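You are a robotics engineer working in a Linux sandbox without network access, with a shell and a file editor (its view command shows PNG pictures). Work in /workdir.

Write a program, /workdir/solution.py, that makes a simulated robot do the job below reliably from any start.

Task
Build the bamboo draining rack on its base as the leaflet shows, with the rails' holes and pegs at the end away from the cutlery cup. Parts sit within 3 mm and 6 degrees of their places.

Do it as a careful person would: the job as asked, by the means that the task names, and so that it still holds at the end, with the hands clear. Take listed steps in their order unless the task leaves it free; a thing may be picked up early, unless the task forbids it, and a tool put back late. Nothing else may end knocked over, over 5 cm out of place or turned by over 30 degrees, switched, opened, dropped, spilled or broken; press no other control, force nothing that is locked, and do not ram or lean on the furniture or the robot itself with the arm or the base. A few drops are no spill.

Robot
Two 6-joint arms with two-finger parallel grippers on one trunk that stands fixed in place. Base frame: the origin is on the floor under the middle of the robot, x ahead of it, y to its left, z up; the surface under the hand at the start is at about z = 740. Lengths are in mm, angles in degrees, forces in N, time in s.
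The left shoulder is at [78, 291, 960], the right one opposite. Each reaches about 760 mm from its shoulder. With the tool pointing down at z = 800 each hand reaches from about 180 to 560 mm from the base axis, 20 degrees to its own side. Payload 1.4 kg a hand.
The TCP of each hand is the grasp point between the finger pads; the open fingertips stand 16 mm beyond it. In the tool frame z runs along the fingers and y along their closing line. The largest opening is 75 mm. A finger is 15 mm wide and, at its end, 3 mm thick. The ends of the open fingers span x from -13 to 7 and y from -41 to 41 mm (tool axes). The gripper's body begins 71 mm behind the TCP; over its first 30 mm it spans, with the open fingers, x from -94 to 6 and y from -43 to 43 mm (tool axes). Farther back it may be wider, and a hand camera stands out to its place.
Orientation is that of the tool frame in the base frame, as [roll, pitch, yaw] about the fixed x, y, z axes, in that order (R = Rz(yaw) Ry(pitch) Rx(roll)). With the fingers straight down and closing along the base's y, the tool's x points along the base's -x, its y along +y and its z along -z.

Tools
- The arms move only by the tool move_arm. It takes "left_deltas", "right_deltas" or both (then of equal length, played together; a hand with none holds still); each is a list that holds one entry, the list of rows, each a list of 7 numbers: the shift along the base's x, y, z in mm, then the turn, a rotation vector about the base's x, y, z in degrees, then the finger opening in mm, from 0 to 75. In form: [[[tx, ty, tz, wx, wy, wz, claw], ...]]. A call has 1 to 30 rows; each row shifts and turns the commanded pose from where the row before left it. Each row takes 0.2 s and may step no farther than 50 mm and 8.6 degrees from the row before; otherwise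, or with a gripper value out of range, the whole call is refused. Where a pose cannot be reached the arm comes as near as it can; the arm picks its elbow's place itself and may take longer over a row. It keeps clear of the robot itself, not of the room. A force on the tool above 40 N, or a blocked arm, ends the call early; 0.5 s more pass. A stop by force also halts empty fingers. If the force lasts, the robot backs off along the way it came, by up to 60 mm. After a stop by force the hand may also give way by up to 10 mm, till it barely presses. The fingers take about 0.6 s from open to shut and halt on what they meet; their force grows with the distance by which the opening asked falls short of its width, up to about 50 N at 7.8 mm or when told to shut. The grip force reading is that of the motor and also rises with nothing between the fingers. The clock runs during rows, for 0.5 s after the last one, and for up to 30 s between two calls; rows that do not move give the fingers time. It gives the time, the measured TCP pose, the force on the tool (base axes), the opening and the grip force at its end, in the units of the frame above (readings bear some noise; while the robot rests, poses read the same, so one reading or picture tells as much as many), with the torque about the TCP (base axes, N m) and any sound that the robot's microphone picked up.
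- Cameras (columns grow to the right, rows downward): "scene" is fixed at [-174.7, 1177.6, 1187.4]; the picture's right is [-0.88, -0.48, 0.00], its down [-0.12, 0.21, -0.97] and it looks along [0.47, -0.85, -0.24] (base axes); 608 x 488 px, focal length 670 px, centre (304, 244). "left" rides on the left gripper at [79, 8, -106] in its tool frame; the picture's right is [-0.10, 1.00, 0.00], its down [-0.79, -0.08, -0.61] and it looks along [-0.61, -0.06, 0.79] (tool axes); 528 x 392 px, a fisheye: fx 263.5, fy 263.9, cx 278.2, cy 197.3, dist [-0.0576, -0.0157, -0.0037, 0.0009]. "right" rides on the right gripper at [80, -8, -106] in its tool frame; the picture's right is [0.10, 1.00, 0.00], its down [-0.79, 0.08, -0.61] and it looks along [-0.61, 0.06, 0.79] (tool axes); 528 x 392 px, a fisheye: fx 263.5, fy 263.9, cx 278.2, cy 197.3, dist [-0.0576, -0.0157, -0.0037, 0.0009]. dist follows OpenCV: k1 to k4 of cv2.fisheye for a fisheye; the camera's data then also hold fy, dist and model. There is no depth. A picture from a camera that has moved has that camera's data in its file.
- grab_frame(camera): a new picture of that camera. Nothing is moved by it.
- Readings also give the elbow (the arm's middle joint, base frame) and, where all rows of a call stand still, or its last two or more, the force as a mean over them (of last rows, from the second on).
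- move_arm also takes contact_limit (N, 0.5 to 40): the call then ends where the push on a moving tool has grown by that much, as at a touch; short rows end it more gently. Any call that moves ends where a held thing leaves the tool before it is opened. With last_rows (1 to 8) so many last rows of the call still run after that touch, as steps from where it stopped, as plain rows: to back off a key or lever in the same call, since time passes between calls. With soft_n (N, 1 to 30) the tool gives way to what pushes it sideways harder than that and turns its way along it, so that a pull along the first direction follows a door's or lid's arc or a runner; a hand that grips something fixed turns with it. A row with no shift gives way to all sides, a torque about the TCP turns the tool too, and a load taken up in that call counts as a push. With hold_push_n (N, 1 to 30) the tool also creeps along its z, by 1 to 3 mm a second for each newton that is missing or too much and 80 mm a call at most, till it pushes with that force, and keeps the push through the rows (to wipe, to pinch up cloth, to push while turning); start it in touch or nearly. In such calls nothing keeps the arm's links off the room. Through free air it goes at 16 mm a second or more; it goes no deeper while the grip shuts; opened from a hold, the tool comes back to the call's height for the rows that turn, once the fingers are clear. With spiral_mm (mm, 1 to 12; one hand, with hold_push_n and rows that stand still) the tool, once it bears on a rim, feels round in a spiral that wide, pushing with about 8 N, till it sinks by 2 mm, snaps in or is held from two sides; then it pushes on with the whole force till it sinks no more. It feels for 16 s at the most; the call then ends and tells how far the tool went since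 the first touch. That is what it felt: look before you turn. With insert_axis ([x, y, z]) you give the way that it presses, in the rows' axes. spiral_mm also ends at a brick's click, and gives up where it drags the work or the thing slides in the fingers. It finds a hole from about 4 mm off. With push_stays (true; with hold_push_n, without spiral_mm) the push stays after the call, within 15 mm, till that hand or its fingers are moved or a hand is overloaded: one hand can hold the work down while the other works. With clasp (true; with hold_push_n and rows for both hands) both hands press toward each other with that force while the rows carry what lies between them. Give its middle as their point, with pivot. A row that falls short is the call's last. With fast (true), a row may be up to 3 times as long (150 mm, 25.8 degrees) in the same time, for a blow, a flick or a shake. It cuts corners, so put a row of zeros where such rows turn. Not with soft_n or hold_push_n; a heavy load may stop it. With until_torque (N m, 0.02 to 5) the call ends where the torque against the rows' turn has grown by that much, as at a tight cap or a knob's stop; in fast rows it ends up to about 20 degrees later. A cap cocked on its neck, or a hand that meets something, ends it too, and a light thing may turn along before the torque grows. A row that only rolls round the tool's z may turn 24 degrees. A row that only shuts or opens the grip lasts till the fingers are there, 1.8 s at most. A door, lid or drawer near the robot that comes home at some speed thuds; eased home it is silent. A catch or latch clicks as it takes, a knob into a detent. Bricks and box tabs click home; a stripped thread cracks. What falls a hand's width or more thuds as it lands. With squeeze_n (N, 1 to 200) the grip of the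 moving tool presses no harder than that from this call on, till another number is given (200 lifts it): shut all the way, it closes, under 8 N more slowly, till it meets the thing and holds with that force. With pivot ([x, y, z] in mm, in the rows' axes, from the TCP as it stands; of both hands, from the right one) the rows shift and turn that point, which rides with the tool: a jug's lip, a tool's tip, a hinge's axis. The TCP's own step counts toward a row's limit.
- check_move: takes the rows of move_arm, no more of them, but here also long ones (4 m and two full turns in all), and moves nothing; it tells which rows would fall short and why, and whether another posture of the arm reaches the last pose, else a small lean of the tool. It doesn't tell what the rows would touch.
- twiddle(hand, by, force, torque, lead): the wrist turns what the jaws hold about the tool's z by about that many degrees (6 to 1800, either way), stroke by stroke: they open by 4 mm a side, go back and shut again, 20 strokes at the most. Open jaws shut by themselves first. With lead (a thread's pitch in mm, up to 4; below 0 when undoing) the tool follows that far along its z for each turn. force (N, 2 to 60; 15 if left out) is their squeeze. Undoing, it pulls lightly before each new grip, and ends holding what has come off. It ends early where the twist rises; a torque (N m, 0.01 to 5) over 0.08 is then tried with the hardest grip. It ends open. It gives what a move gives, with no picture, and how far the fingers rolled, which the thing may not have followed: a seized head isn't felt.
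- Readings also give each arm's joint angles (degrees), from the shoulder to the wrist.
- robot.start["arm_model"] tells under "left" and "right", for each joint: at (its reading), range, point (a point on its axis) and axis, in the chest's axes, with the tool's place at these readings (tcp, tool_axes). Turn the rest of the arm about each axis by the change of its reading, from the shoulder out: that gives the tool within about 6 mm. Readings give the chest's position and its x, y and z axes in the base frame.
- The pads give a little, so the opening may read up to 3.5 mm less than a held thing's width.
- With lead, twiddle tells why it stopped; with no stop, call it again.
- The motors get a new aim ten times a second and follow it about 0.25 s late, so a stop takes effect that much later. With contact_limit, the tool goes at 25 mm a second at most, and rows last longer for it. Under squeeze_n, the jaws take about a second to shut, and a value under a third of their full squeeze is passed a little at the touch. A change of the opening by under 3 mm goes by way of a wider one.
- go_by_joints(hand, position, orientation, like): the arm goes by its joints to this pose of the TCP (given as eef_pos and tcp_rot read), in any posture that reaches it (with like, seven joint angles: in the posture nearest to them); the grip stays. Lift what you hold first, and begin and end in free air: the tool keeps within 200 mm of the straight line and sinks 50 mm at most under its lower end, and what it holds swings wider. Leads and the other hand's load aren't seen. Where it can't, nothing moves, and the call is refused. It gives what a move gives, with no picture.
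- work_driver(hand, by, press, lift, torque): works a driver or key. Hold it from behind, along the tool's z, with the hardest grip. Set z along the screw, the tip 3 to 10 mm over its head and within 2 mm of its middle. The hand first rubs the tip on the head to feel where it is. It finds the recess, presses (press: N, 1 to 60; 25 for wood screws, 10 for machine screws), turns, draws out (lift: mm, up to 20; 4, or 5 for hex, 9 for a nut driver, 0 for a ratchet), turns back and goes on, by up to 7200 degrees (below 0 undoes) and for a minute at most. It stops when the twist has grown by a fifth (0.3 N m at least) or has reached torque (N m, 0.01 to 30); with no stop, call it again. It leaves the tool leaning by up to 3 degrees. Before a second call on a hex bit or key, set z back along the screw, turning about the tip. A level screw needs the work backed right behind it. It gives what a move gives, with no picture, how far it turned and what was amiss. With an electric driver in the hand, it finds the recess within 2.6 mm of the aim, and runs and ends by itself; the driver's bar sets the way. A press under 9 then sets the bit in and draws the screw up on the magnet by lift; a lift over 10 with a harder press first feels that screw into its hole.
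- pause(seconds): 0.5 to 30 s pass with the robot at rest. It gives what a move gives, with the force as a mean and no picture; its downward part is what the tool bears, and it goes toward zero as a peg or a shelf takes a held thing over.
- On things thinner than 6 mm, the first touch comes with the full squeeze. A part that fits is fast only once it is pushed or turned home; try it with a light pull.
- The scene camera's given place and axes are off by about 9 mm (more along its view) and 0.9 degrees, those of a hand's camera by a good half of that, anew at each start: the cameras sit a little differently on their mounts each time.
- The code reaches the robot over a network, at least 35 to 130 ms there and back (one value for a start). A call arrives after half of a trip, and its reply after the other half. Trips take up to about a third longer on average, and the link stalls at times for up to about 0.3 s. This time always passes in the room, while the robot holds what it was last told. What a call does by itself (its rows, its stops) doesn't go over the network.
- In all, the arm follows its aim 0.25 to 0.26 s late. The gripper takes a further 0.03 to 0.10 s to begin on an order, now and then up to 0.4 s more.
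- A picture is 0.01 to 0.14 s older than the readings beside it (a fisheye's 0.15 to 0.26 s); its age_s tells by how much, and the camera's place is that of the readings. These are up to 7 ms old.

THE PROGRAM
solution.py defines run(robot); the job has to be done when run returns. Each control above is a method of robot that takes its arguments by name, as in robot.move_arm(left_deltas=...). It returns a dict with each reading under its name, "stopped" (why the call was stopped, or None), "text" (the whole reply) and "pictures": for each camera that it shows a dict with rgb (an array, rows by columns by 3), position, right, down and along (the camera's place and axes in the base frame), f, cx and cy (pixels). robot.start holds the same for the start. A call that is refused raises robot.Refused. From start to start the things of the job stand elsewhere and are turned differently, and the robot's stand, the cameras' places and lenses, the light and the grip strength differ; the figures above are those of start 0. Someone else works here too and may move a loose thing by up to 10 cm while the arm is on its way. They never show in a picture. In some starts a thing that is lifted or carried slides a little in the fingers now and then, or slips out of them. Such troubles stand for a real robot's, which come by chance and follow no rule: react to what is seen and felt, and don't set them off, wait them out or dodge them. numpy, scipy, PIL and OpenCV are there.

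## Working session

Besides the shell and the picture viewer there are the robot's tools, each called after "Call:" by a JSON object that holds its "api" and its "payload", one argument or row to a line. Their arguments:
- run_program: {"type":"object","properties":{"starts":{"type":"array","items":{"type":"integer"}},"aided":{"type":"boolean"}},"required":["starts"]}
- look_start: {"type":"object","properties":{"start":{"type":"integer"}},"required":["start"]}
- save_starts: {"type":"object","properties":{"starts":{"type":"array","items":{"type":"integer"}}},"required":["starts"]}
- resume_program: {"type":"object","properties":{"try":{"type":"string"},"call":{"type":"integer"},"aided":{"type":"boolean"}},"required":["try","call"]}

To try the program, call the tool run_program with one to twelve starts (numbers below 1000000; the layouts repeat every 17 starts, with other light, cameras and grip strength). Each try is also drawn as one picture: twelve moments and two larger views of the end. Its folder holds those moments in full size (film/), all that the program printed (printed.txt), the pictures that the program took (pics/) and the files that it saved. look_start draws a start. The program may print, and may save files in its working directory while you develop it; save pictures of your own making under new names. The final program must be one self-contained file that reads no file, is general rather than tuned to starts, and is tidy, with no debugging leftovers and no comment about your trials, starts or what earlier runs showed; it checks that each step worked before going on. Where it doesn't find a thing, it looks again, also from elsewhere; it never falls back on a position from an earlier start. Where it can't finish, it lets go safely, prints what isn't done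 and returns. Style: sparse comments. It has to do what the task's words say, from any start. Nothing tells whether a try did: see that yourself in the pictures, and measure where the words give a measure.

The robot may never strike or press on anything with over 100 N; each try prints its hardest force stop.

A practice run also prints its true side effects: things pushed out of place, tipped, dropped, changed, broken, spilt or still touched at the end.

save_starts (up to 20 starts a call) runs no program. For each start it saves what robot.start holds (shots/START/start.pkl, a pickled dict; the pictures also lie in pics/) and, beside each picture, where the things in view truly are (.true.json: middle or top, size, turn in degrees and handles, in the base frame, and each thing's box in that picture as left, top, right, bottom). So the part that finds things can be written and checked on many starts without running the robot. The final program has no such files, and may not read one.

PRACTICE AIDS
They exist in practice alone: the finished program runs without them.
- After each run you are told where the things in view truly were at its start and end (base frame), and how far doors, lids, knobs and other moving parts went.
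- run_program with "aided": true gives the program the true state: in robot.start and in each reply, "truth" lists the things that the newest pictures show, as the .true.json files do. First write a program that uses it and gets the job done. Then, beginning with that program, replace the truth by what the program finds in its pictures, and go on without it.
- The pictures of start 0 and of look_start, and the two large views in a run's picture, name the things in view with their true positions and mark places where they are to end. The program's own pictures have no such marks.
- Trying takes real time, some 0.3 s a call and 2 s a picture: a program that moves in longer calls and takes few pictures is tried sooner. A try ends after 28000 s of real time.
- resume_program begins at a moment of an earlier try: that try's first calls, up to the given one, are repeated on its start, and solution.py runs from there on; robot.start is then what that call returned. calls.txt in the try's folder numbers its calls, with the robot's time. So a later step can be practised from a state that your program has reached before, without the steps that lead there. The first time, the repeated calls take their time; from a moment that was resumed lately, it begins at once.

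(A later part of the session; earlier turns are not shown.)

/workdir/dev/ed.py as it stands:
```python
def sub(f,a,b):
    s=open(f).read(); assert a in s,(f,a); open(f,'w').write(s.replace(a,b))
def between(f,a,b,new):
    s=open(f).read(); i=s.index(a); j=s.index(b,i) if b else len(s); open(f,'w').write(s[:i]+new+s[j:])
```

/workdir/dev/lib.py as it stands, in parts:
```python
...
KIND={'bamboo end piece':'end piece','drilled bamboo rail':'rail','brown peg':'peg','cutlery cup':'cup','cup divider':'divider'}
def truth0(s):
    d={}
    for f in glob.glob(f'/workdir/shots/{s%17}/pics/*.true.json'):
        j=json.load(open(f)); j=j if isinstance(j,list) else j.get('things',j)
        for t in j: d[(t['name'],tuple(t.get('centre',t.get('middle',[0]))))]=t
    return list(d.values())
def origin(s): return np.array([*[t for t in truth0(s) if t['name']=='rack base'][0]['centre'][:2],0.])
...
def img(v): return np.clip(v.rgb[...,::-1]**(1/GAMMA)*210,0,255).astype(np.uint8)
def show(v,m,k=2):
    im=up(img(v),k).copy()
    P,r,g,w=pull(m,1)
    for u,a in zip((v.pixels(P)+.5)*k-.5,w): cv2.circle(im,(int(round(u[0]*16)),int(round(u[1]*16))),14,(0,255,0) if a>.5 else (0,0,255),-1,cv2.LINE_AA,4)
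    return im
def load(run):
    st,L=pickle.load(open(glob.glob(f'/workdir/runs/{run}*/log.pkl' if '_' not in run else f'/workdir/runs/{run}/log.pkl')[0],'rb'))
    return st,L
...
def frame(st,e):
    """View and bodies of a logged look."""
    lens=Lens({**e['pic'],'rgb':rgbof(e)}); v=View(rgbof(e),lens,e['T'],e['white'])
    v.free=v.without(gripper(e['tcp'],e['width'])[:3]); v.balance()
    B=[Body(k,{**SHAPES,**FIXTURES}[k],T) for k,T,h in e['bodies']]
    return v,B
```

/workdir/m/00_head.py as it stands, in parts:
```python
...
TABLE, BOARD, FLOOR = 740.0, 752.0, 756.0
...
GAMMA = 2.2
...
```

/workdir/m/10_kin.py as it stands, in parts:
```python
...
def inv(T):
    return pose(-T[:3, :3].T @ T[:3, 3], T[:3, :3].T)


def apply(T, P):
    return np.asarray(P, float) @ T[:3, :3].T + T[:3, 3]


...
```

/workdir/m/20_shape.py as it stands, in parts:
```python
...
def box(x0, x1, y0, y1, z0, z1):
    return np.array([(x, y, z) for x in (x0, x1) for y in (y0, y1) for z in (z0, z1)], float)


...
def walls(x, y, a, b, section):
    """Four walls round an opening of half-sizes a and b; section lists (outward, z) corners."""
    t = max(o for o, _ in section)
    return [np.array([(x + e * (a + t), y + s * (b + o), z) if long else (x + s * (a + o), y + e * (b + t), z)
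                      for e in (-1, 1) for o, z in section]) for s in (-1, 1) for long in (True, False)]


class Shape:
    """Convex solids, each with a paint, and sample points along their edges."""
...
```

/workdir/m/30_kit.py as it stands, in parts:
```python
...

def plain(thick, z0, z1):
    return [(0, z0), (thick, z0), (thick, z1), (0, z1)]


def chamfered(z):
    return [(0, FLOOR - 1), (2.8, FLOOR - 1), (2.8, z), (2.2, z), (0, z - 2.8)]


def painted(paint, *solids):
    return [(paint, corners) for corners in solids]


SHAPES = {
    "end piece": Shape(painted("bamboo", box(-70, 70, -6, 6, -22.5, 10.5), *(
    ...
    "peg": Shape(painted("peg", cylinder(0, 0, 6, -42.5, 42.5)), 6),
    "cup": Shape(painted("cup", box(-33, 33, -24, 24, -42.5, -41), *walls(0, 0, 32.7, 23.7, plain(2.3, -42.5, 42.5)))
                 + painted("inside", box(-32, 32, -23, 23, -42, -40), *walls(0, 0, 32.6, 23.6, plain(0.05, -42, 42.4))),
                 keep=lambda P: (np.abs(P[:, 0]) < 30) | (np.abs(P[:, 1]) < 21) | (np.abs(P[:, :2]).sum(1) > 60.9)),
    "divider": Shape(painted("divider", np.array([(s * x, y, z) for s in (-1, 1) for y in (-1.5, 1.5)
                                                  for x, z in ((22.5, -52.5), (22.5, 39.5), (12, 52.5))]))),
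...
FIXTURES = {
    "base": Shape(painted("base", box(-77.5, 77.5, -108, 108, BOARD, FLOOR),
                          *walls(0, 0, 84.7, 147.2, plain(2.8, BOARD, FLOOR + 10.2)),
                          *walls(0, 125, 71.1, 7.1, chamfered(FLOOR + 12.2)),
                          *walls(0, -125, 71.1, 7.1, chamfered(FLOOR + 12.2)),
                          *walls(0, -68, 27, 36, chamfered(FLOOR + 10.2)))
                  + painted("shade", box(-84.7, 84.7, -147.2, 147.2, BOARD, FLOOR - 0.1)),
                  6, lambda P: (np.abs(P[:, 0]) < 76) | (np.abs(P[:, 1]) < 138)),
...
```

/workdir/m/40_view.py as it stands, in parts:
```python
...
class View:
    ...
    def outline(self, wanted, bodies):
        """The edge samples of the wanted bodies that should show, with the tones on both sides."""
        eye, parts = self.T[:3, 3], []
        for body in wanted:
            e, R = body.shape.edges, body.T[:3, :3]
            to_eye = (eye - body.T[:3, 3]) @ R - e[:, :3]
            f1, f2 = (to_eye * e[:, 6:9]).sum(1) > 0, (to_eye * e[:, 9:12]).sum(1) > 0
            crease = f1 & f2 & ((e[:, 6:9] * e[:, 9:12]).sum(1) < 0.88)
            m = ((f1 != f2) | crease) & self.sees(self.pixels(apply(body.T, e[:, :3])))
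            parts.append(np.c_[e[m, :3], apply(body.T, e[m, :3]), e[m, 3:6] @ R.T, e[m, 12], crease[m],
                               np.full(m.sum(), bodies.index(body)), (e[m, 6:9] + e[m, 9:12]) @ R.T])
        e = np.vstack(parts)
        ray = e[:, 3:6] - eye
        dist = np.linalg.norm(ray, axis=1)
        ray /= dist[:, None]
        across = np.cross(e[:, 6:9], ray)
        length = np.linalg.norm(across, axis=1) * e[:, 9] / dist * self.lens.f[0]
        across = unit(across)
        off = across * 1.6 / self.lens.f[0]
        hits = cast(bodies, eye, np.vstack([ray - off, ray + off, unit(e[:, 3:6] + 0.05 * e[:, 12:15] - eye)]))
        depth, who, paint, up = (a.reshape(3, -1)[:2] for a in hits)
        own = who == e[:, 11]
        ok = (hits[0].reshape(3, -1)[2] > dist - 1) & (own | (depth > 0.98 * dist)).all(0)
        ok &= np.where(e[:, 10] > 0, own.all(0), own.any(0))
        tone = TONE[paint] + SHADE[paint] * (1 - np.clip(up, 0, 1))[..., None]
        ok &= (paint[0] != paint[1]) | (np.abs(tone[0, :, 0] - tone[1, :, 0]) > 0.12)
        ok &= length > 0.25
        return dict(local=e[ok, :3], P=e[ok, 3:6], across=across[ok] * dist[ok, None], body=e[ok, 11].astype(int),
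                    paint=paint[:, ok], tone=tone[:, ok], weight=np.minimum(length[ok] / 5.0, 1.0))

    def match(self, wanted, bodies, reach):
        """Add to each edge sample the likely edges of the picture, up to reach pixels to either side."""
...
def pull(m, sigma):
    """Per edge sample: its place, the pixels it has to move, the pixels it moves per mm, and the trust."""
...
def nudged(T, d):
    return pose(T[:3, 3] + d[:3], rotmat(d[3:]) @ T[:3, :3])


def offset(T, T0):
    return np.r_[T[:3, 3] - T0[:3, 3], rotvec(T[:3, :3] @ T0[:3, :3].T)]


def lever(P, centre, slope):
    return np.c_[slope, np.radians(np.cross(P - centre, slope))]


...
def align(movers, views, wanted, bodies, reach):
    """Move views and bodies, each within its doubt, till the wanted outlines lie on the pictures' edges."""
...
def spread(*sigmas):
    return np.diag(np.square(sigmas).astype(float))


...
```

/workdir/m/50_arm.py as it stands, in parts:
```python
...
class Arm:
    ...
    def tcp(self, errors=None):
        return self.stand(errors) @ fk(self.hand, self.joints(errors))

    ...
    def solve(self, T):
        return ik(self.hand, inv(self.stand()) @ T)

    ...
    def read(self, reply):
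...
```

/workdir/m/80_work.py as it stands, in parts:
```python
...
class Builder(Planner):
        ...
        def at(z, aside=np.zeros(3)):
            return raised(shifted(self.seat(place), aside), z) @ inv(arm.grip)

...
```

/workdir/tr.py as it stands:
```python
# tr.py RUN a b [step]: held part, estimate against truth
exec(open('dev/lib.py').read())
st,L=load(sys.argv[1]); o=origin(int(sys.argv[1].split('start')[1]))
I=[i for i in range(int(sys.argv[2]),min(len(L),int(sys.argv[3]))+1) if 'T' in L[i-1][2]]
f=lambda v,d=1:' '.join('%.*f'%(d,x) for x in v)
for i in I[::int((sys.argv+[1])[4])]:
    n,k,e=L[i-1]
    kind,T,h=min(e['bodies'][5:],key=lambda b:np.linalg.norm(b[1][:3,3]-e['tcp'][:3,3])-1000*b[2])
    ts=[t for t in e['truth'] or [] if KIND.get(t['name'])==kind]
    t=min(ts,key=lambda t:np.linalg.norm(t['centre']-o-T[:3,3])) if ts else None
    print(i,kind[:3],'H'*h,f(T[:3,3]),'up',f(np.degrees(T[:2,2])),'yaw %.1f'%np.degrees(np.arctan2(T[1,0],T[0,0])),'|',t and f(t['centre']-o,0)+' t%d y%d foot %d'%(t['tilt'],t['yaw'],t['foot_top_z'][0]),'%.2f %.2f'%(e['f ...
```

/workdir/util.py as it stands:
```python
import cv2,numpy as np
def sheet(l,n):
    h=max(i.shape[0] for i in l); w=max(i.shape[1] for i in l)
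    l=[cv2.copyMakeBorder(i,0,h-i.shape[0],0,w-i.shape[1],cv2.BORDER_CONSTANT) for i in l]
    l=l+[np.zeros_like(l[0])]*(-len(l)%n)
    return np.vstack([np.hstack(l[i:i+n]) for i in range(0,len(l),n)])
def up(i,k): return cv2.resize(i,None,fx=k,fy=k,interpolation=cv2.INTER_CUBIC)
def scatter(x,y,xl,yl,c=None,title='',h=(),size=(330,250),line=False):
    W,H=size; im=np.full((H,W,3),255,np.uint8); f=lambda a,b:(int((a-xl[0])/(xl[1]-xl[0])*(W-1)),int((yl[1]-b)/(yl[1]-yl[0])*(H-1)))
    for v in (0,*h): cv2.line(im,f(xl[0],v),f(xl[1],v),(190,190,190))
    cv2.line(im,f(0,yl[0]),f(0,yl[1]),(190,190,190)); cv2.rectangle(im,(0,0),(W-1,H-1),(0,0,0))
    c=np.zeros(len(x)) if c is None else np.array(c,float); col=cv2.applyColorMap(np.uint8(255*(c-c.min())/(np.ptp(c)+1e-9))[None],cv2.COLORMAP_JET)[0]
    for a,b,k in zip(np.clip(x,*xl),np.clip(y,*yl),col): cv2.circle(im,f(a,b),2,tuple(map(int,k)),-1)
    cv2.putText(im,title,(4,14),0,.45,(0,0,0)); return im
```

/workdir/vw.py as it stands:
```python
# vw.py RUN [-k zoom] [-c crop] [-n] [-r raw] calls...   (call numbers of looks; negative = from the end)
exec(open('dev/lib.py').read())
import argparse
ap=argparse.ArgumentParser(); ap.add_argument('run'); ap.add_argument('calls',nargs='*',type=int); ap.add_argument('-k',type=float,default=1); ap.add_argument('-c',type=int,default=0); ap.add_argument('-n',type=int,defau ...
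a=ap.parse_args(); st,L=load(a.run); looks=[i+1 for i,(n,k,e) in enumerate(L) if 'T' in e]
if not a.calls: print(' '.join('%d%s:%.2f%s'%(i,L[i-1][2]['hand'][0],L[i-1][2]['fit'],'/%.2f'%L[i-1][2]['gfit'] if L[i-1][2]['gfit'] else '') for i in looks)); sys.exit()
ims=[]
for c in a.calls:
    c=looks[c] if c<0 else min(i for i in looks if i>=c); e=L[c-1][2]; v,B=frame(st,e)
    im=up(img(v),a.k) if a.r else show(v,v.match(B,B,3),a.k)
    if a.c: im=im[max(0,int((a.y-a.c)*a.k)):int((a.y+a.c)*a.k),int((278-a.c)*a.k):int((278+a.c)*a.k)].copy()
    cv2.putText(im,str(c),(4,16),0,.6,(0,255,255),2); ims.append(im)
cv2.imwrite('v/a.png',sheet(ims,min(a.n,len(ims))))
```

```bash
cd /workdir && cat > eb.py <<'E'
# edge bundle: offsets of each model edge line from logged looks
exec(open('dev/lib.py').read())
M=[]; KEY={}
for r in sys.argv[2:]:
    st,L=load(r); last=np.eye(4)
    E=[]
    for n,k,e in L:
        if 'T' in e and e['fit']>.45 and all(np.linalg.norm(offset(e['T'],x['T']))>12 for x in E): E.append(e)
    for e in E:
        v,B=frame(st,e); m=v.match(B,B,6)
        key=np.zeros(len(m['local']),int); D=np.zeros((len(key),2,3))
        for k in np.unique(m['body']):
            b=B[k]; ed=b.shape.edges
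            for i in np.flatnonzero(m['body']==k):
                p=m['local'][i]; d=ed[np.abs(ed[:,:3]-p).sum(1).argmin(),3:6]; a=np.abs(d).argmax(); o=[j for j in range(3) if j!=a]
                sym=b.kind not in('board','block','cheeks','table')
                s=[np.sign(p[j]) if j<2 and sym else 1 for j in o]
                kk=(b.kind,'xyz'[a],*[round(float(p[j]*t),1) for j,t in zip(o,s)])
                if abs(d[a])<.999 or b.kind=='peg' or b.kind=='rail' and abs(p[1])<7 and abs(p[0])<100: kk=None
                else: D[i]=np.eye(3)[o]*np.array(s)[:,None]
                key[i]=KEY.setdefault(kk,len(KEY))
        v.rgb=v.free=None; v.lens.inside=None
        m.update(key=key,D=D,l0=m['local'].copy(),T0=[v.T]+[b.T for b in B]); M.append(m)
N=2*len(KEY); x=np.zeros(N); print(len(M),'views',N)
for sigma in (2.5,2.5,2,2,1.5,1.5,1.2,1,1,1):
    HH=np.eye(N)/1.5**2; bb=-x/1.5**2; cnt=np.zeros(N//2); tot=np.zeros(N//2); back=[]
    for m in M:
        v,B=m['view'],m['bodies']; m['local']=m['l0']+(m['D']*x.reshape(-1,2)[m['key']][...,None]).sum(1)
        P,miss,slope,trust=pull(m,sigma); ks=[k for k in np.unique(m['body']) if k==0 or k>4]
        J=np.hstack([-lever(P,v.T[:3,3],slope)]+[lever(P,B[k].T[:3,3],slope)*(m['body']==k)[:,None] for k in ks])
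        S=1/np.r_[[2,2,2,.5,.5,.5],*[[.7,.7,.01,.01,.01,.2] if k==0 else [1,1,.5,.5,.5,.5] for k in ks]]**2
        mv=[v]+[B[k] for k in ks]; d=np.hstack([offset(a.T,m['T0'][k+1]) for a,k in zip(mv,[-1]+ks)])
        G=np.zeros((len(P),N)); R=np.array([b.T[:3,:3] for b in B])[m['body']]
        for j in (0,1): G[np.arange(len(P)),2*m['key']+j]=np.einsum('nij,nj,ni->n',R,m['D'][:,j],slope)
        w=.3*trust*m['weight']/sigma; A=np.linalg.inv(J.T@(J*w[:,None])+np.diag(S)); C=J.T@(G*w[:,None]); a=J.T@(w*miss)-S*d
        HH+=G.T@(G*w[:,None])-C.T@A@C; bb+=G.T@(w*miss)-C.T@A@a; back.append((mv,A,a,C))
        np.add.at(cnt,m['key'],trust*m['weight']); np.add.at(tot,m['key'],m['weight'])
    dx=np.linalg.solve(HH,bb); x+=dx
    for mv,A,a,C in back:
        for o,s in zip(mv,(A@(a-C@dx)).reshape(-1,6)): o.T=nudged(o.T,s)
sd=np.sqrt(np.diag(np.linalg.inv(HH))); last=None
for kk in sorted(k for k in KEY if k):
    i=KEY[kk]
    if tot[i]>150:
        if kk[:2]!=last: print('\n',*kk[:2],end=': '); last=kk[:2]
        print('(%g %g)%+.1f%s%+.1f%s %d%%;'%(*kk[2:],x[2*i],'?'*int(sd[2*i]>.3),x[2*i+1],'?'*int(sd[2*i+1]>.3),100*cnt[i]/tot[i]),end=' ')
E
time python eb.py 1 010 012_start0 012_start3 012_start9
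```

```text
318 views 222

 base x: (29.2 766.2)+0.9-0.4 71%; (29.8 766.2)+0.4-0.4 71%; (32 763.4)-1.9+2.2 69%; (104 763.4)+1.1+0.2 68%; (106.2 766.2)+0.2+0.6 65%; (106.8 766.2)-0.4+0.6 65%; (115.1 768.2)+1.6-1.3 53%; (115.7 768.2)+1.4+0.1 49%; (117.9 765.4)-0.1+2.6 53%; (132.1 765.4)+0.9+1.2 56%; (134.3 768.2)-0.3-0.2 43%; (134.9 768.2)-0.9-1.2 53%; (147.2 766.2)+2.1+1.7 68%; (150 752)-1.0+1.9 58%; (150 766.2)-0.2+0.1 61%; 
 base y: (27 763.4)+1.4+1.2 73%; (29.2 766.2)-0.7-1.4 70%; (29.8 766.2)-1.3-1.4 70%; (71.1 765.4)+0.5+0.9? 44%; (73.3 768.2)+0.8+0.7 44%; (73.9 768.2)+0.3+0.5 44%; (84.7 766.2)+1.9+1.3 55%; (87.5 752)+0.0+3.6 73%; (87.5 766.2)-0.3+0.1 64%; 
 base z: (29.8 29.2)+0.2+0.0 65%; (29.8 106.8)-0.8?+0.2? 55%; (73.9 115.1)+0.0+0.4 57%; (73.9 134.9)+0.1-0.2 55%; 
 block x: (-325.3 752)-0.2+0.1? 53%; (-325.3 770)-0.1+0.5 78%; (-185.3 752)+0.3+0.8 78%; (-185.3 770)+0.1+0.1 75%; 
 block y: (25.5 752)+0.0+0.2 75%; (25.5 770)+0.0+0.1 81%; (120.5 770)-0.0+0.4 73%; 
 block z: (25.5 -325.3)-0.4-0.0? 79%; (25.5 -185.3)-0.1+0.0? 79%; (120.5 -185.3)-0.4?+0.1? 52%; 
 board x: (-370 740)+1.2?-0.2? 10%; (-370 752)+0.5-0.2 77%; (370 752)-0.1+0.2 73%; 
 board y: (-170 740)+0.7+1.0? 38%; (-170 752)+0.3-0.3 82%; (130 752)-0.7+0.0 81%; 
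 cheeks x: (-300 752)-0.8?+0.4? 80%; (-300 770)-0.2?-0.6? 23%; 
 cheeks y: (-42.8 752)+0.0+0.3? 75%; (-42.8 770)-0.3+0.4? 21%; (-37.2 770)+0.2+0.1? 40%; (-32.8 770)-0.1?+0.4? 12%; (-27.2 770)+0.2-0.1? 39%; 
 cheeks z: (-42.8 -350)-0.1-0.5? 70%; (-27.2 -300)+0.2-0.8? 74%; 
 cup x: (23.6 42.4)-0.2+0.7 65%; (23.7 42.5)-0.4+0.6 66%; (26 -42.5)+2.9?+1.1? 47%; (26 42.5)-0.2+0.6 54%; 
 cup y: (32.6 42.4)-0.2+1.0 74%; (32.7 42.5)-0.3+0.8 74%; (35 -42.5)+1.0?+1.4? 54%; (35 42.5)-0.6+1.0 63%; 
 cup z: (35 26)-1.4-0.7 60%; 
 divider x: (1.5 52.5)+0.1+0.1 66%; 
 divider z: (22.5 1.5)-0.0+0.0 71%; 
 end piece x: (6 -22.5)+0.0+0.4 49%; (6 10.5)-0.0+0.3 54%; (6 22.5)-0.1+0.3 69%; 
 end piece y: (31.2 22.5)-0.2-0.7 66%; (52.8 22.5)+0.7+0.0 58%; (70 22.5)+0.0+0.4 60%; 
 end piece z: (31.2 6)+0.4-0.1 62%; (52.8 6)-0.1-0.1 55%; (70 6)-0.0-0.1 56%; 
 rail x: (10 -16)-0.2+0.7 69%; (10 16)+0.0+0.5 69%; 
 rail y: (140 -16)+0.3?+0.5? 41%; (140 16)+0.1+0.3 76%; 
 rail z: (140 10)+0.2-0.1 62%; 
 table x: (-625 740)+0.0?+0.0? 87%; (625 740)+0.1?+0.1? 74%; 
 table y: (-209 740)-0.4-0.3 85%; 
real	0m39.722s
user	0m39.017s
sys	0m0.459s
```

```bash
cd /workdir && cat > t16.py <<'E'
exec(open('dev/lib.py').read())
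def crop(r,c,x0,x1,y0,y1,k,g=1):
    st,L=load(r); v,B=frame(st,L[c-1][2]); return up(np.clip(v.rgb[y0:y1,x0:x1,::-1]**(1/GAMMA)*210*g,0,255).astype(np.uint8),k)
a=[crop('012_start0',34,160,360,10,130,4,1.7),crop('011_start9',33,300,500,70,190,4,1.7),crop('012_start3',241,180,380,70,190,4,1.1),crop('012_start3',236,180,380,110,230,4,1.1)]
cv2.imwrite('v/a.png',sheet(a,2))
E
python t16.py
```

```text
(no output)
```

View /workdir/v/a.png

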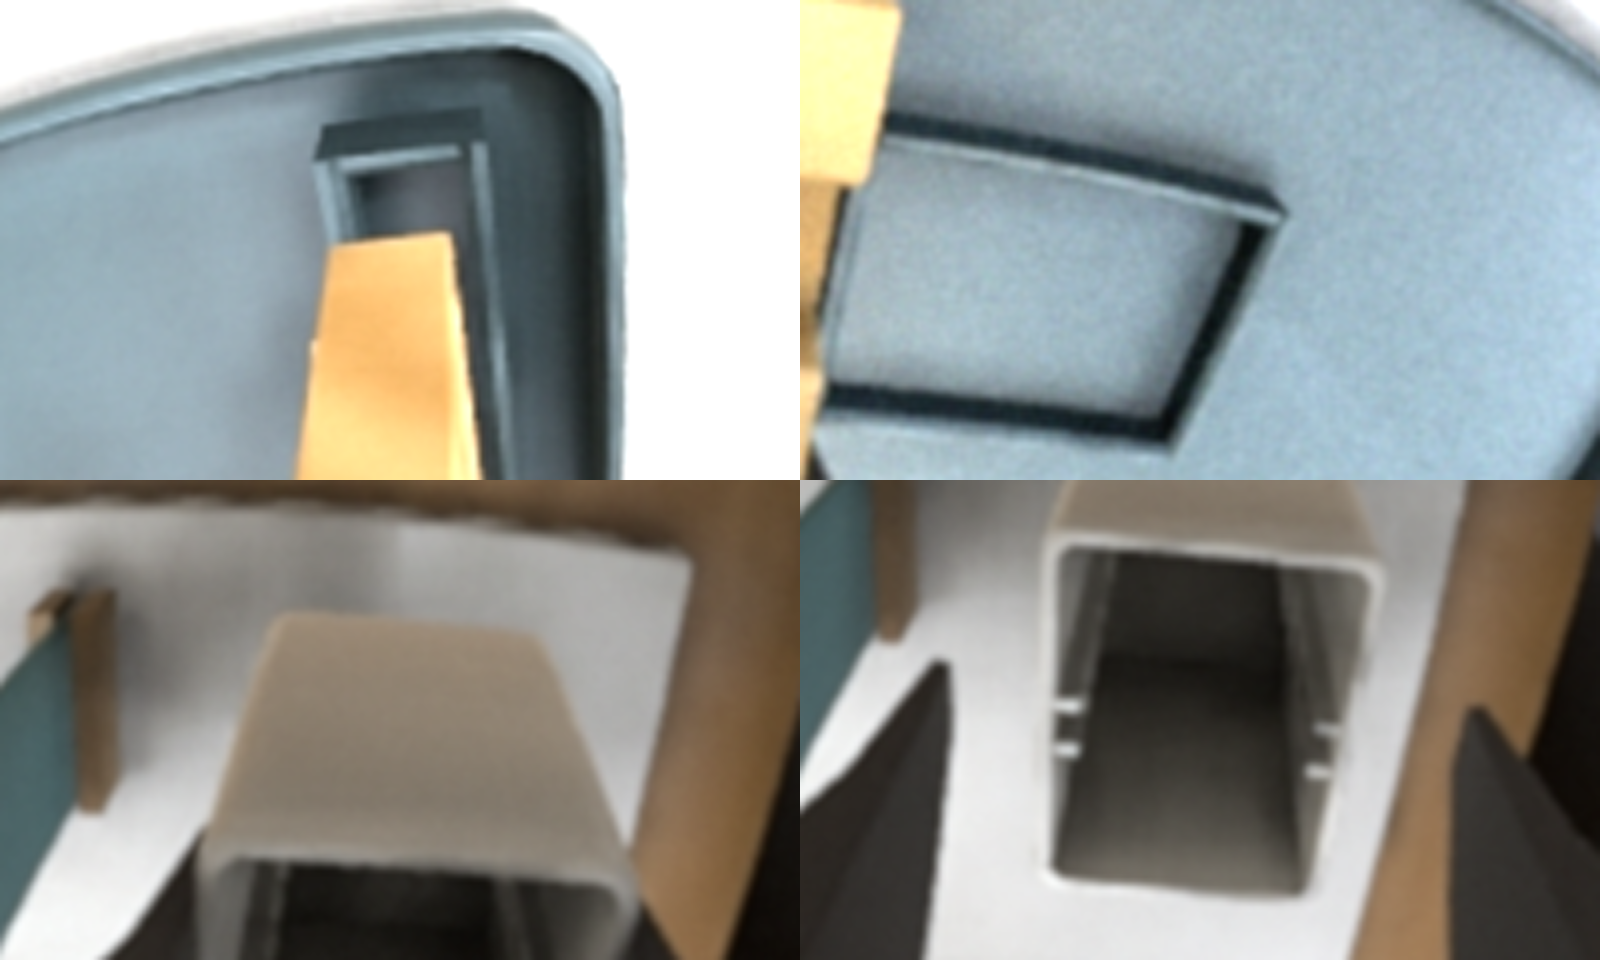

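```bash
cd /workdir && cat > /tmp/e.py <<'E'
exec(open('dev/ed.py').read())
between('m/30_kit.py','def plain(','def painted','''def chamfered(z):
    return [(0, FLOOR + 0.2), (2.8, FLOOR + 0.2), (2.8, z), (2.2, z), (0, z - 2.8)]


def tube(a, b, thick, z0, z1):
    return [box(*span, z0, z1) for s in (-1, 1) for span in ((-a, a, s * b, s * (b + thick)), (s * a, s * (a + thick), -b, b))]


''')
between('m/30_kit.py','    "cup": Shape(','    "divider": Shape','''    "cup": Shape(painted("cup", box(-32.7, 32.7, -23.7, 23.7, -42.5, -41), *tube(32.7, 23.7, 2.3, -42, 42.5))
                 + painted("inside", box(-32, 32, -23, 23, -42, -40), *tube(32.6, 23.6, 0.05, -42, 42.4)),
                 keep=lambda P: (np.abs(P) < (30, 21, 41.5)).any(1)),
''')
between('m/30_kit.py','    "base": Shape(','                          *walls(0, 125','''    "base": Shape(painted("base", box(-77.5, 77.5, -108, 108, BOARD, FLOOR - 0.2),
                          *walls(0, 0, 84.7, 147.2, [(0, BOARD), (0.6, BOARD), (2.6, FLOOR + 10.3), (0, FLOOR + 10.3)]),
''')
sub('m/30_kit.py',"BOARD, FLOOR - 0.1)),","BOARD, FLOOR - 0.3)),")
sub('m/40_view.py',"np.clip(up, 0, 1)","np.clip(1.55 * up, 0, 1)")
E
python /tmp/e.py; python eb.py 1 010 012_start0 012_start3 012_start9 012_start12 | grep -E '^ (base|cup|rail|end)'
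```

```text
 base x: (29.2 756.2)+0.2+0.3 78%; (29.2 766.2)+0.2+0.3 75%; (29.8 766.2)-0.4+0.3 73%; (32 756.2)+0.2?-0.2? 62%; (32 763.4)-1.8+2.1 77%; (104 756.2)-0.2?+0.1 68%; (104 763.4)+0.3+0.8 77%; (106.2 766.2)+0.5+0.6 67%; (106.8 756.2)-1.7-2.9? 50%; (106.8 766.2)-0.1+0.6 68%; (115.1 756.2)+0.5+0.2 64%; (115.1 768.2)+0.6+0.1 45%; (115.7 768.2)+0.3+0.8 48%; (117.9 756.2)-2.3-5.3? 56%; (117.9 765.4)-0.1+2.3 58%; (132.1 756.2)+1.6-2.5? 71%; (132.1 765.4)+0.7+1.1 59%; (134.3 768.2)+0.5+0.9 42%; (134.9 756.2)-0.7-2.5 52%; (134.9 768.2)-0.0+0.1 50%; (147.2 766.3)+2.3+1.9 65%; (147.8 752)+1.6+2.4 56%; (149.8 766.3)+0.2-0.0 65%; 
 base y: (27 756.2)+0.1-0.3 70%; (27 763.4)+1.2+1.4 79%; (29.2 766.2)+0.4+0.5 78%; (29.8 756.2)-0.3-0.2 64%; (29.8 766.2)-0.2+0.4 79%; (71.1 765.4)+0.3+1.1 47%; (73.3 768.2)+0.8+0.9 48%; (73.9 756.2)-0.9-2.7? 51%; (73.9 768.2)+0.3+0.8 47%; (84.7 766.3)+2.1+1.1 56%; (85.3 752)+2.1+3.3 73%; (87.3 766.3)+0.1-0.1 69%; 
 base z: (29.8 29.2)+0.2+0.2 72%; (29.8 106.8)-0.8+0.6? 61%; (73.9 115.1)-0.1+0.6 59%; (73.9 134.9)-0.1-0.1 55%; 
 cup x: (23.6 42.4)-0.3+0.8 68%; (23.7 42.5)-0.4+0.7 69%; (26 -42)+0.9?-2.1? 40%; (26 42.5)-0.3+0.7 59%; 
 cup y: (32.6 42.4)-0.2+1.0 74%; (32.7 42.5)-0.3+0.9 74%; (35 -42)+0.3+0.3? 56%; (35 42.5)-0.6+0.9 64%; 
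 cup z: (32.7 26)-0.0?-0.4 61%; (35 23.7)-0.8+0.9 55%; 
 end piece x: (6 -22.5)+0.0+0.4 48%; (6 10.5)-0.0+0.3 56%; (6 22.5)-0.1+0.3 69%; 
 end piece y: (31.2 22.5)-0.2-0.5 66%; (52.8 22.5)+0.7-0.0 59%; (70 22.5)-0.0+0.3 60%; 
 end piece z: (31.2 6)+0.3-0.1 62%; (52.8 6)-0.2-0.1 57%; (70 6)-0.1-0.1 57%; 
 rail x: (10 -16)-0.2+0.6 70%; (10 16)+0.0+0.5 70%; 
 rail y: (140 -16)+0.3+0.6? 48%; (140 16)+0.1+0.3 75%; 
 rail z: (140 10)+0.2-0.1 64%; 
```

```bash
cd /workdir && cat > /tmp/e.py <<'E'
exec(open('dev/ed.py').read())
sub('m/30_kit.py',"[(0, FLOOR + 0.2), (2.8, FLOOR + 0.2), (2.8, z), (2.2, z), (0, z - 2.8)]","[(0, FLOOR + 0.2), (2.7, FLOOR + 0.2), (2.7, z), (0.7, z - 1.9)]")
sub('m/30_kit.py',"[(0, BOARD), (0.6, BOARD), (2.6, FLOOR + 10.3), (0, FLOOR + 10.3)]","[(-1, BOARD + 2), (2.7, BOARD + 3), (2.7, FLOOR + 10.3), (-1, FLOOR)]")
sub('m/30_kit.py',"FLOOR + 12.2","FLOOR + 12.5"); sub('m/30_kit.py',"chamfered(FLOOR + 10.2)","chamfered(FLOOR + 10.5)")
sub('m/30_kit.py',"box(-32.7, 32.7, -23.7, 23.7, -42.5, -41), *tube(32.7, 23.7, 2.3, -42, 42.5)","box(-32.5, 32.5, -23.5, 23.5, -42.5, -41), *tube(32.5, 23.5, 2.3, -42, 42.5)")
sub('m/30_kit.py',"tube(32.6, 23.6,","tube(32.4, 23.4,")
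E
cat > acc.py <<'E'
# re-fit logged looks with held parts near their places; error against truth
exec(open('dev/lib.py').read())
for r in sys.argv[1:]:
    st,L=load(r); o=origin(int(r.split('start')[1])); R={}
    for i,(n,k,e) in enumerate(L[:400]):
        H=[j for j,b in enumerate(e.get('bodies',[])) if b[2]]
        if not H or np.abs(e['tcp'][:2,3]).max()>135 or e['tcp'][2,3]>920: continue
        kind=e['bodies'][H[0]][0]; key=kind,e['hand']
        if len(R.get(key,[]))>9: continue
        v,B=frame(st,e); p=B[H[0]]; g=inv(v.T)@p.T; old=p.T[:3,3]-B[0].T[:3,3]
        for _ in range(2):
            v.doubt=spread(1,1,1,.2,.2,.2); B[0].doubt=spread(.5,.5,.01,.01,.01,.2); align([v,B[0]],[v],B[:5],B,6)
        p.T=v.T@g; tcp=e['tcp']; G=inv(tcp)@p.T
        J = block_diag(tcp[:3, :3], tcp[:3, :3]); J[:3, 3:] = tcp[:3, :3] @ np.radians(np.cross(np.eye(3), G[:3, 3])).T
        p.doubt=J@spread(2,.5,2,.7,2,.7)@J.T; align([p],[v],[p],B,6)
        ts=[t for t in e['truth'] if KIND.get(t['name'])==kind]; tb=[t for t in e['truth'] if t['name']=='rack base']
        if not ts or not tb: continue
        t=min(ts,key=lambda t:np.linalg.norm(t['centre']-o-p.T[:3,3])); true=np.array(t['centre'])-(*tb[0]['centre'][:2],0)
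        R.setdefault(key,[]).append(np.r_[old-true,p.T[:3,3]-B[0].T[:3,3]-true])
    for k,a in R.items(): m=np.median(a,0).round(1); print(r[-7:],*k,len(a),m[:3],m[3:])
E
python /tmp/e.py; python acc.py 010_start1 012_start0 012_start3 012_start9 012_start12
```

```text
_start1 end piece right 3 [ 0.8  0.4 -1.2] [ 1.   0.1 -1. ]
_start1 end piece left 3 [ 0.1 -0.2 -0.6] [ 0.2  0.1 -0.9]
_start1 rail left 6 [-0.   0.9  0.3] [-0.   0.9  0.3]
_start1 peg right 10 [0.1 1.1 1.3] [ 0.1 -0.5  1.4]
_start0 end piece left 10 [ 0.9 -0.3 -0.1] [ 0.1 -0.1  0.1]
_start0 end piece right 1 [-0.3 -0.5  1.2] [-0.5 -1.6  1.3]
_start0 rail left 10 [-0.3  2.   2.1] [-0.2  2.4  2.2]
_start0 peg left 4 [-1.8  0.4 -4.4] [-0.2  0.1 -4.6]
_start0 peg right 4 [-0.7  1.6  1.4] [-0.2  0.8  1.5]
_start3 end piece right 2 [ 0.3  0.1 -0.4] [ 0.4 -0.1 -1.6]
_start3 end piece left 2 [ 0.5 -0.6 -1.3] [ 0.5 -0.6 -1.2]
_start3 rail left 4 [0.1 0.5 0.4] [-0.   0.1  0.6]
_start3 peg left 2 [-0.9  0.   1.4] [ 1.2 -0.5  0.7]
_start3 peg right 10 [0.1 0.9 0.7] [ 0.  -0.5  0.8]
_start3 cup right 10 [-0.6  2.7 -0.8] [-0.6  0.3  1.4]
_start9 end piece right 2 [0.2 0.3 0.3] [ 1.3  0.2 -1.1]
_start9 end piece left 3 [0.8 0.6 0.1] [ 0.4  0.3 -1.4]
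_start9 rail left 4 [0.3 0.7 0.6] [-0.2 -0.3  1.2]
_start9 peg left 3 [-5.7  1.1  0.4] [-4.8  1.3  0.9]
_start9 peg right 10 [-0.2  1.1  0.8] [ 0.  -0.4  0.9]
_start9 cup right 6 [ 2.6  0.8 -1.2] [ 0.7  0.7 -0.2]
start12 end piece right 3 [ 0.1 -0.3  1.4] [ 0.4 -0.2  1.3]
start12 end piece left 10 [ 0.5  0.1 -6.7] [ 0.4  0.3 -6.5]
```

```bash
cd /workdir && python tr.py 012_start0 153 172; python tr.py 012_start0 180 210; python tr.py 012_start0 256 278; python vw.py 012_start0 163 171 182 203 266 276 -k 2 -c 130 -n 3 -y 200
```

```text
154 peg  45.5 -205.0 794.5 up 0.2 0.3 yaw -45.0 | 45 -205 794 t0 y90 foot 752 0.82 0.00
156 peg  45.4 -205.2 794.6 up -0.9 0.9 yaw -45.0 | 45 -205 794 t0 y90 foot 752 0.75 0.00
159 peg H 46.5 -206.4 828.0 up -1.3 0.8 yaw -44.8 | 46 -206 827 t0 y90 foot 785 0.79 0.73
161 peg H 46.7 91.8 874.4 up -0.9 -0.4 yaw -0.3 | 46 91 873 t1 y120 foot 831 0.64 0.20
163 peg H 43.4 92.4 862.1 up 0.0 -0.4 yaw -0.1 | 43 92 861 t2 y120 foot 818 0.63 0.31
171 peg  44.3 90.7 837.5 up -0.5 0.3 yaw 0.1 | 43 91 837 t0 y120 foot 795 0.67 0.00
180 rai  -42.9 1.4 797.0 up 0.0 0.0 yaw -90.0 | -41 1 797 t0 y-90 foot 781 0.67 0.00
182 peg  100.7 -205.2 794.6 up 0.2 0.3 yaw 15.0 | 100 -205 794 t0 y90 foot 752 0.58 0.00
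185 peg  45.5 -255.3 794.6 up 0.2 0.3 yaw 0.0 | 45 -255 794 t0 y90 foot 752 0.66 0.00
187 peg  45.5 -255.3 794.6 up 0.2 0.3 yaw 0.0 | 45 -255 794 t0 y90 foot 752 0.59 0.00
190 end  -0.3 -125.5 778.5 up -0.0 0.0 yaw -0.3 | 0 -125 778 t0 y180 foot 756 0.62 0.00
192 peg  45.5 -255.3 794.6 up 0.2 0.3 yaw 0.0 | 45 -255 794 t0 y90 foot 752 0.64 0.00
194 peg  45.5 -255.3 794.6 up 0.2 0.3 yaw -30.0 | 45 -255 794 t0 y90 foot 752 0.65 0.00
196 peg  45.5 -255.4 794.5 up 0.0 0.0 yaw -30.0 | 45 -255 794 t0 y90 foot 752 0.58 0.00
199 peg H 45.7 -255.3 824.9 up -0.2 0.4 yaw -30.0 | 45 -254 825 t0 y90 foot 782 0.62 0.77
201 peg H 35.7 47.2 861.1 up 3.8 -1.7 yaw -0.6 | 39 46 871 t1 y104 foot 828 0.64 0.22
203 peg H 41.0 46.7 851.4 up 1.7 -0.5 yaw -0.3 | 43 46 871 t3 y105 foot 828 0.70 0.28
209 peg  44.6 43.7 835.9 up -0.7 0.2 yaw -0.5 | 8 41 819 t90 y90 foot 812 0.72 0.00
256 peg  42.6 46.4 838.2 up -0.2 -0.1 yaw 0.1 | 43 46 837 t0 y120 foot 795 0.68 0.00
258 peg  100.9 -255.3 794.6 up 0.2 0.2 yaw 0.0 | 100 -255 794 t0 y90 foot 752 0.66 0.00
260 peg  101.0 -255.5 794.5 up -1.0 0.2 yaw 0.0 | 100 -255 794 t0 y90 foot 752 0.62 0.00
264 peg H 100.6 -256.4 826.7 up -0.9 -0.2 yaw -0.1 | 99 -256 827 t0 y90 foot 784 0.65 0.66
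266 peg H 44.8 -1.4 870.8 up -0.2 -0.1 yaw -0.6 | 45 -3 870 t1 y134 foot 827 0.67 0.29
268 peg H 41.3 -1.5 857.8 up 1.4 1.1 yaw 0.1 | 42 -3 858 t2 y135 foot 816 0.63 0.37
276 peg  42.9 1.9 836.3 up -0.3 -0.2 yaw 0.4 | 43 1 837 t0 y135 foot 795 0.67 0.00
278 rai  -19.1 -0.0 797.0 up 0.0 0.0 yaw -91.5 | -41 1 797 t0 y-90 foot 781 0.35 0.00
```

View /workdir/v/a.png

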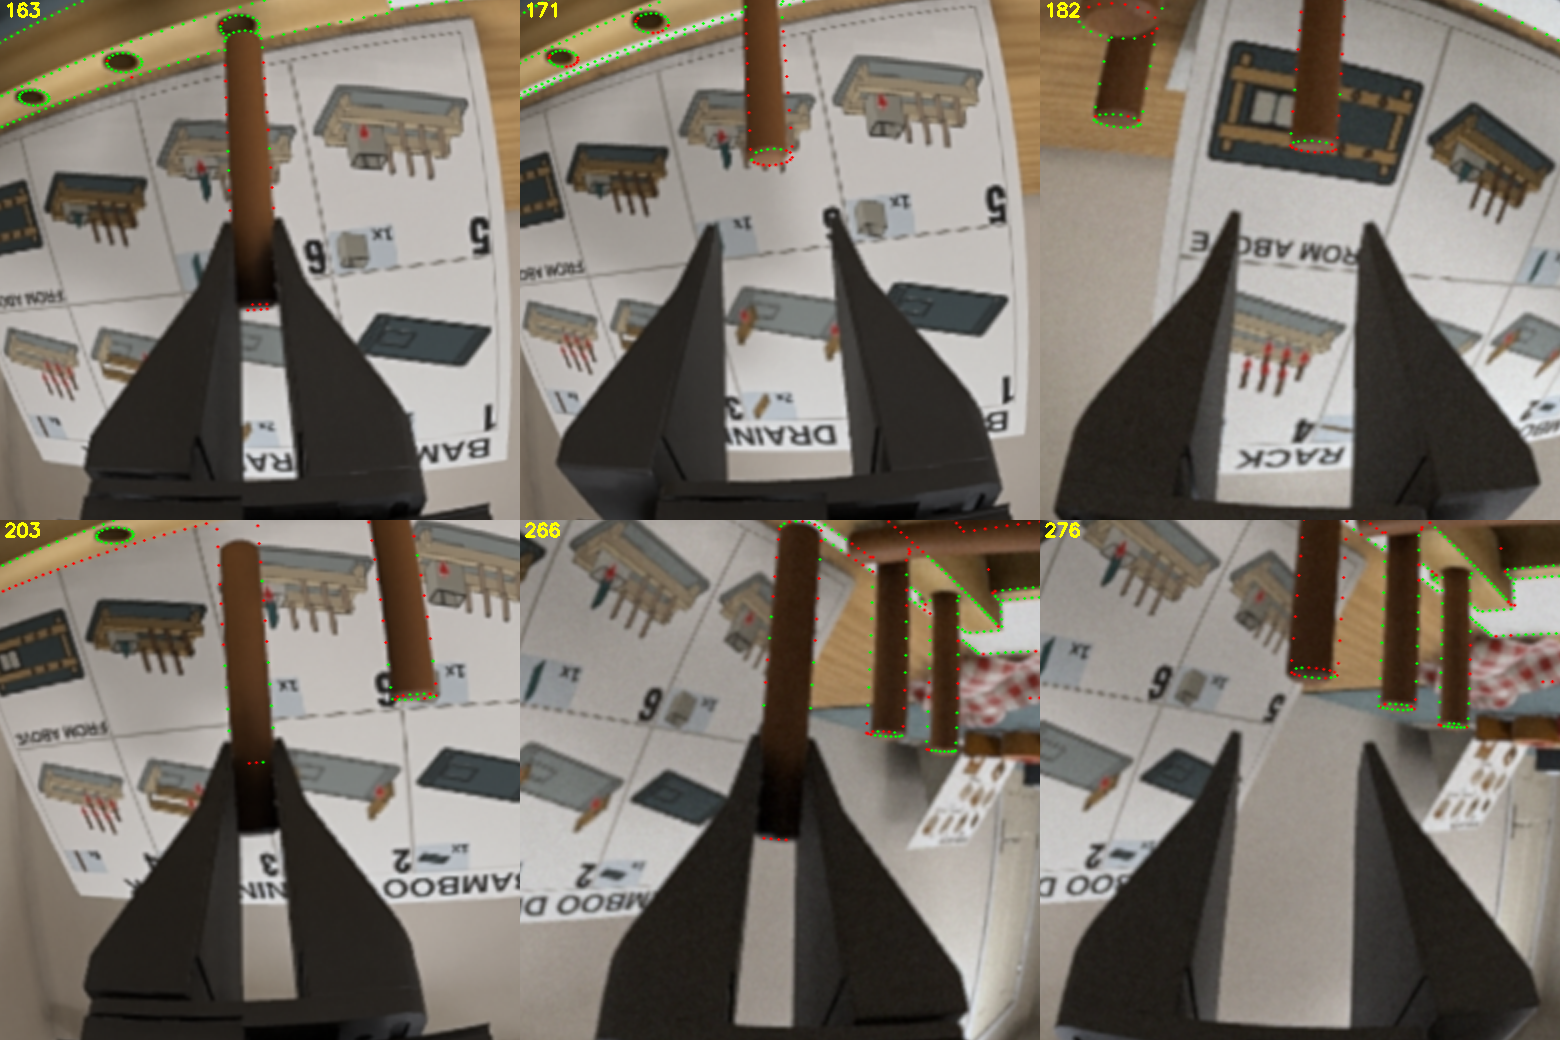

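```bash
cd /workdir && cat > sl.py <<'E'
# true slips in the hand, and errors of the estimated grip
exec(open('dev/lib.py').read())
f=lambda v,d=0:','.join('%.*f'%(d,x) for x in v)
for r in sys.argv[1:]:
    st,L=load(r); o=origin(int(r.split('start')[1])); last=None; print('\n'+r,end=': '); bad=0
    for i,(n,k,e) in enumerate(L):
        if 'T' not in e: continue
        H=[b for b in e['bodies'] if b[2]]
        if not H: last=None; continue
        ts=[t for t in e['truth'] if KIND.get(t['name'])==H[0][0]]
        if not ts: continue
        t=min(ts,key=lambda t:np.linalg.norm(t['centre']-o-H[0][1][:3,3])); g=apply(inv(e['tcp']),t['centre']-o); est=(inv(e['tcp'])@H[0][1])[:3,3]
        if last is not None and np.linalg.norm(g-last)>2.6: print('%d %s slid %s (down %s) est off %s;'%(i+1,H[0][0][:3],f(g-last),f(-e['tcp'][2,[0,2]],1),f((est-g)[::2])),end=' ')
        last=g
print()
for s in range(17):
    t=[t for t in truth0(s) if t['name']=='rack leaflet']
    if t and len(sys.argv)>4: print(f(t[0]['centre']-origin(s)),t[0]['yaw'],t[0]['tilt'],end='; ')
if t: print(t[0])
E
python sl.py 010_start1 011_start0 011_start9 012_start0 012_start3 012_start9 012_start12 | cut -c1-900
```

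```text
010_start1: 219 peg slid -3,-0,-1 (down 0.5,0.9) est off 1,-0; 667 cup slid 3,0,-0 (down -0.1,1.0) est off -5,1; 
011_start0: 80 end slid 1,0,5 (down 0.2,1.0) est off 0,-1; 
011_start9: 
012_start0: 80 end slid 1,1,7 (down 0.0,1.0) est off 1,-1; 502 peg slid 23,-9,8 (down 0.8,0.6) est off -10,-0; 508 peg slid -23,11,-8 (down 0.8,0.6) est off 13,8; 
012_start3: 
012_start9: 
012_start12: 
250,-23,873 -91.0 0; 268,85,873 -94.0 0; 280,-35,873 -84.0 0; 289,-3,873 -80.0 0; 263,-33,873 -91.0 0; 284,-18,873 -81.0 0; 265,-64,873 -89.0 0; 259,33,873 -91.0 0; 287,-13,873 -97.0 0; 
```

```bash
cd /workdir && cat > vm.py <<'E'
# vm.py zoom cols run:call ...
exec(open('dev/lib.py').read())
k=float(sys.argv[1]); ims=[]; C={}
for a in sys.argv[3:]:
    r,c=a.split(':') if ':' in a else (r,a); raw=c.endswith('r'); c=int(c.rstrip('r'))
    if r not in C: C={r:load(r.replace('_','_start'))}
    st,L=C[r]; c=min(i+1 for i,(n,kk,e) in enumerate(L) if 'T' in e and i+1>=c); v,B=frame(st,L[c-1][2])
    im=up(img(v),k).copy() if raw else show(v,v.match(B,B,3),k); cv2.putText(im,'%s:%d'%(r,c),(4,16),0,.6,(0,255,255),2); ims.append(im)
cv2.imwrite('v/a.png',sheet(ims,min(int(sys.argv[2]),len(ims))))
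E
python vm.py 1 3 012_0:278 012_3:456 012_9:45 ; grep -v '^$' runs/012_start9/notes.txt | head -19 | sed -E 's/ +/ /g; s/GRIP [0-9]+ \[[^]]*\] 0.[0-3][0-9]*//g' | cut -c1-200; python -c "
exec(open('dev/lib.py').read()); print([t for t in truth0(0) if t['name']=='rack leaflet'][0])"
```

```text
stock 8 missing [] 
@24 25s right end piece 12 r t10 y59>r t10 y0 *-2,1 *0,-0 EX True 0.47 [ 1. 0.8 0. 0. -0. -0.1] 
@43 75s left end piece 17.2 r t29 y7>r t80 y31>l t-52 y91>l t0 y0 
TROUBLE 45 the end piece isn't where it was stock 2 missing ['divider'] stock 10 missing [] 
@68 118s left end piece 17.2 r t29 y7>r t80 y31>l t-52 y91>l t0 y0 *-0,-1 EX True 0.55 [-0.4 -0.2 0. 0. -0. 0.1] 
@103 178s near rail 20 l t10 y0>l t9 y-89 *-0,2 EX True 0.8 [-0.2 1.4 0. -0. -0. -0.2] 
@120 203s far rail 20 l t-9 y-8>l t-10 y90 *-1,1 EX True 0.76 [-0.5 1.5 0. 0. -0. -0.2] 
@139 233s far peg 1 12 l t49 y-15>l t50 y-14   *4,-1 *3,-1  *-2,2 
TROUBLE 164 the far peg 1 wasn't seen to sit home EX True 0.64 [ 2.4 -0.5 0.1 0.2 -0.1 0. ] stock 4 missing [] 
@173 293s far peg 2 12 r t39 y15>r t39 y45   *3,0 *1,-1 EX True 0.44 [ 0.7 -0.7 -0.5 0.1 -0.2 -0. ] 
@192 323s far peg 3 12 r t39 y0>r t40 y45  *5,1 *-1,0 
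TROUBLE 211 the far peg 3 wasn't seen to sit home EX True 0.55 [-0.4 -0.5 0.1 -0.3 0.2 0. ] stock 4 missing ['divider'] stock 12 missing [] 
@237 393s near peg 1 12 r t39 y-14>r t39 y45 *2,-1 EX True 0.62 [ 1.5 -1.3 -0.4 -0. 0.3 -0. ] 
@254 418s near peg 2 12 r t29 y15>r t30 y60 *-1,-0 EX True 0.62 [-0.5 0.3 0.6 -0.7 0.1 -0. ] 
@271 444s near peg 3 12 r t19 y0>r t20 y60 *1,0 *1,1 *-1,1 EX True 0.59 [-0.8 0.4 1.2 -0.3 -0.1 -0. ] 
@294 478s cup 2.3 r t9 y0>r t10 y0 *-0,-0 *-1,-0 *-1,1 *-1,1 *0,1 *-0,1 *-2,-1 *1,1 *3,2 EX True 0.77 [ 0.8 1. -0. -0. 0. 0.2] 
@331 538s divider 3 r t29 y90>r t30 y0 
TROUBLE 333 the divider isn't where it was stock 4 missing ['rail'] EX True 0.74 [-1.1 0.8 0. -0. -0. -0.6] stock 12 missing [] 
@360 590s divider 3 r t29 y89>r t30 y0 
{'name': 'rack leaflet', 'centre': [724.0, 92.0, 873.0], 'size': [420.0, 193.0, 265.0], 'yaw': -91.0, 'tilt': 0, 'foot_top_z': [740.0, 1005.0], 'box': [162, 253, 410, 393]}
```

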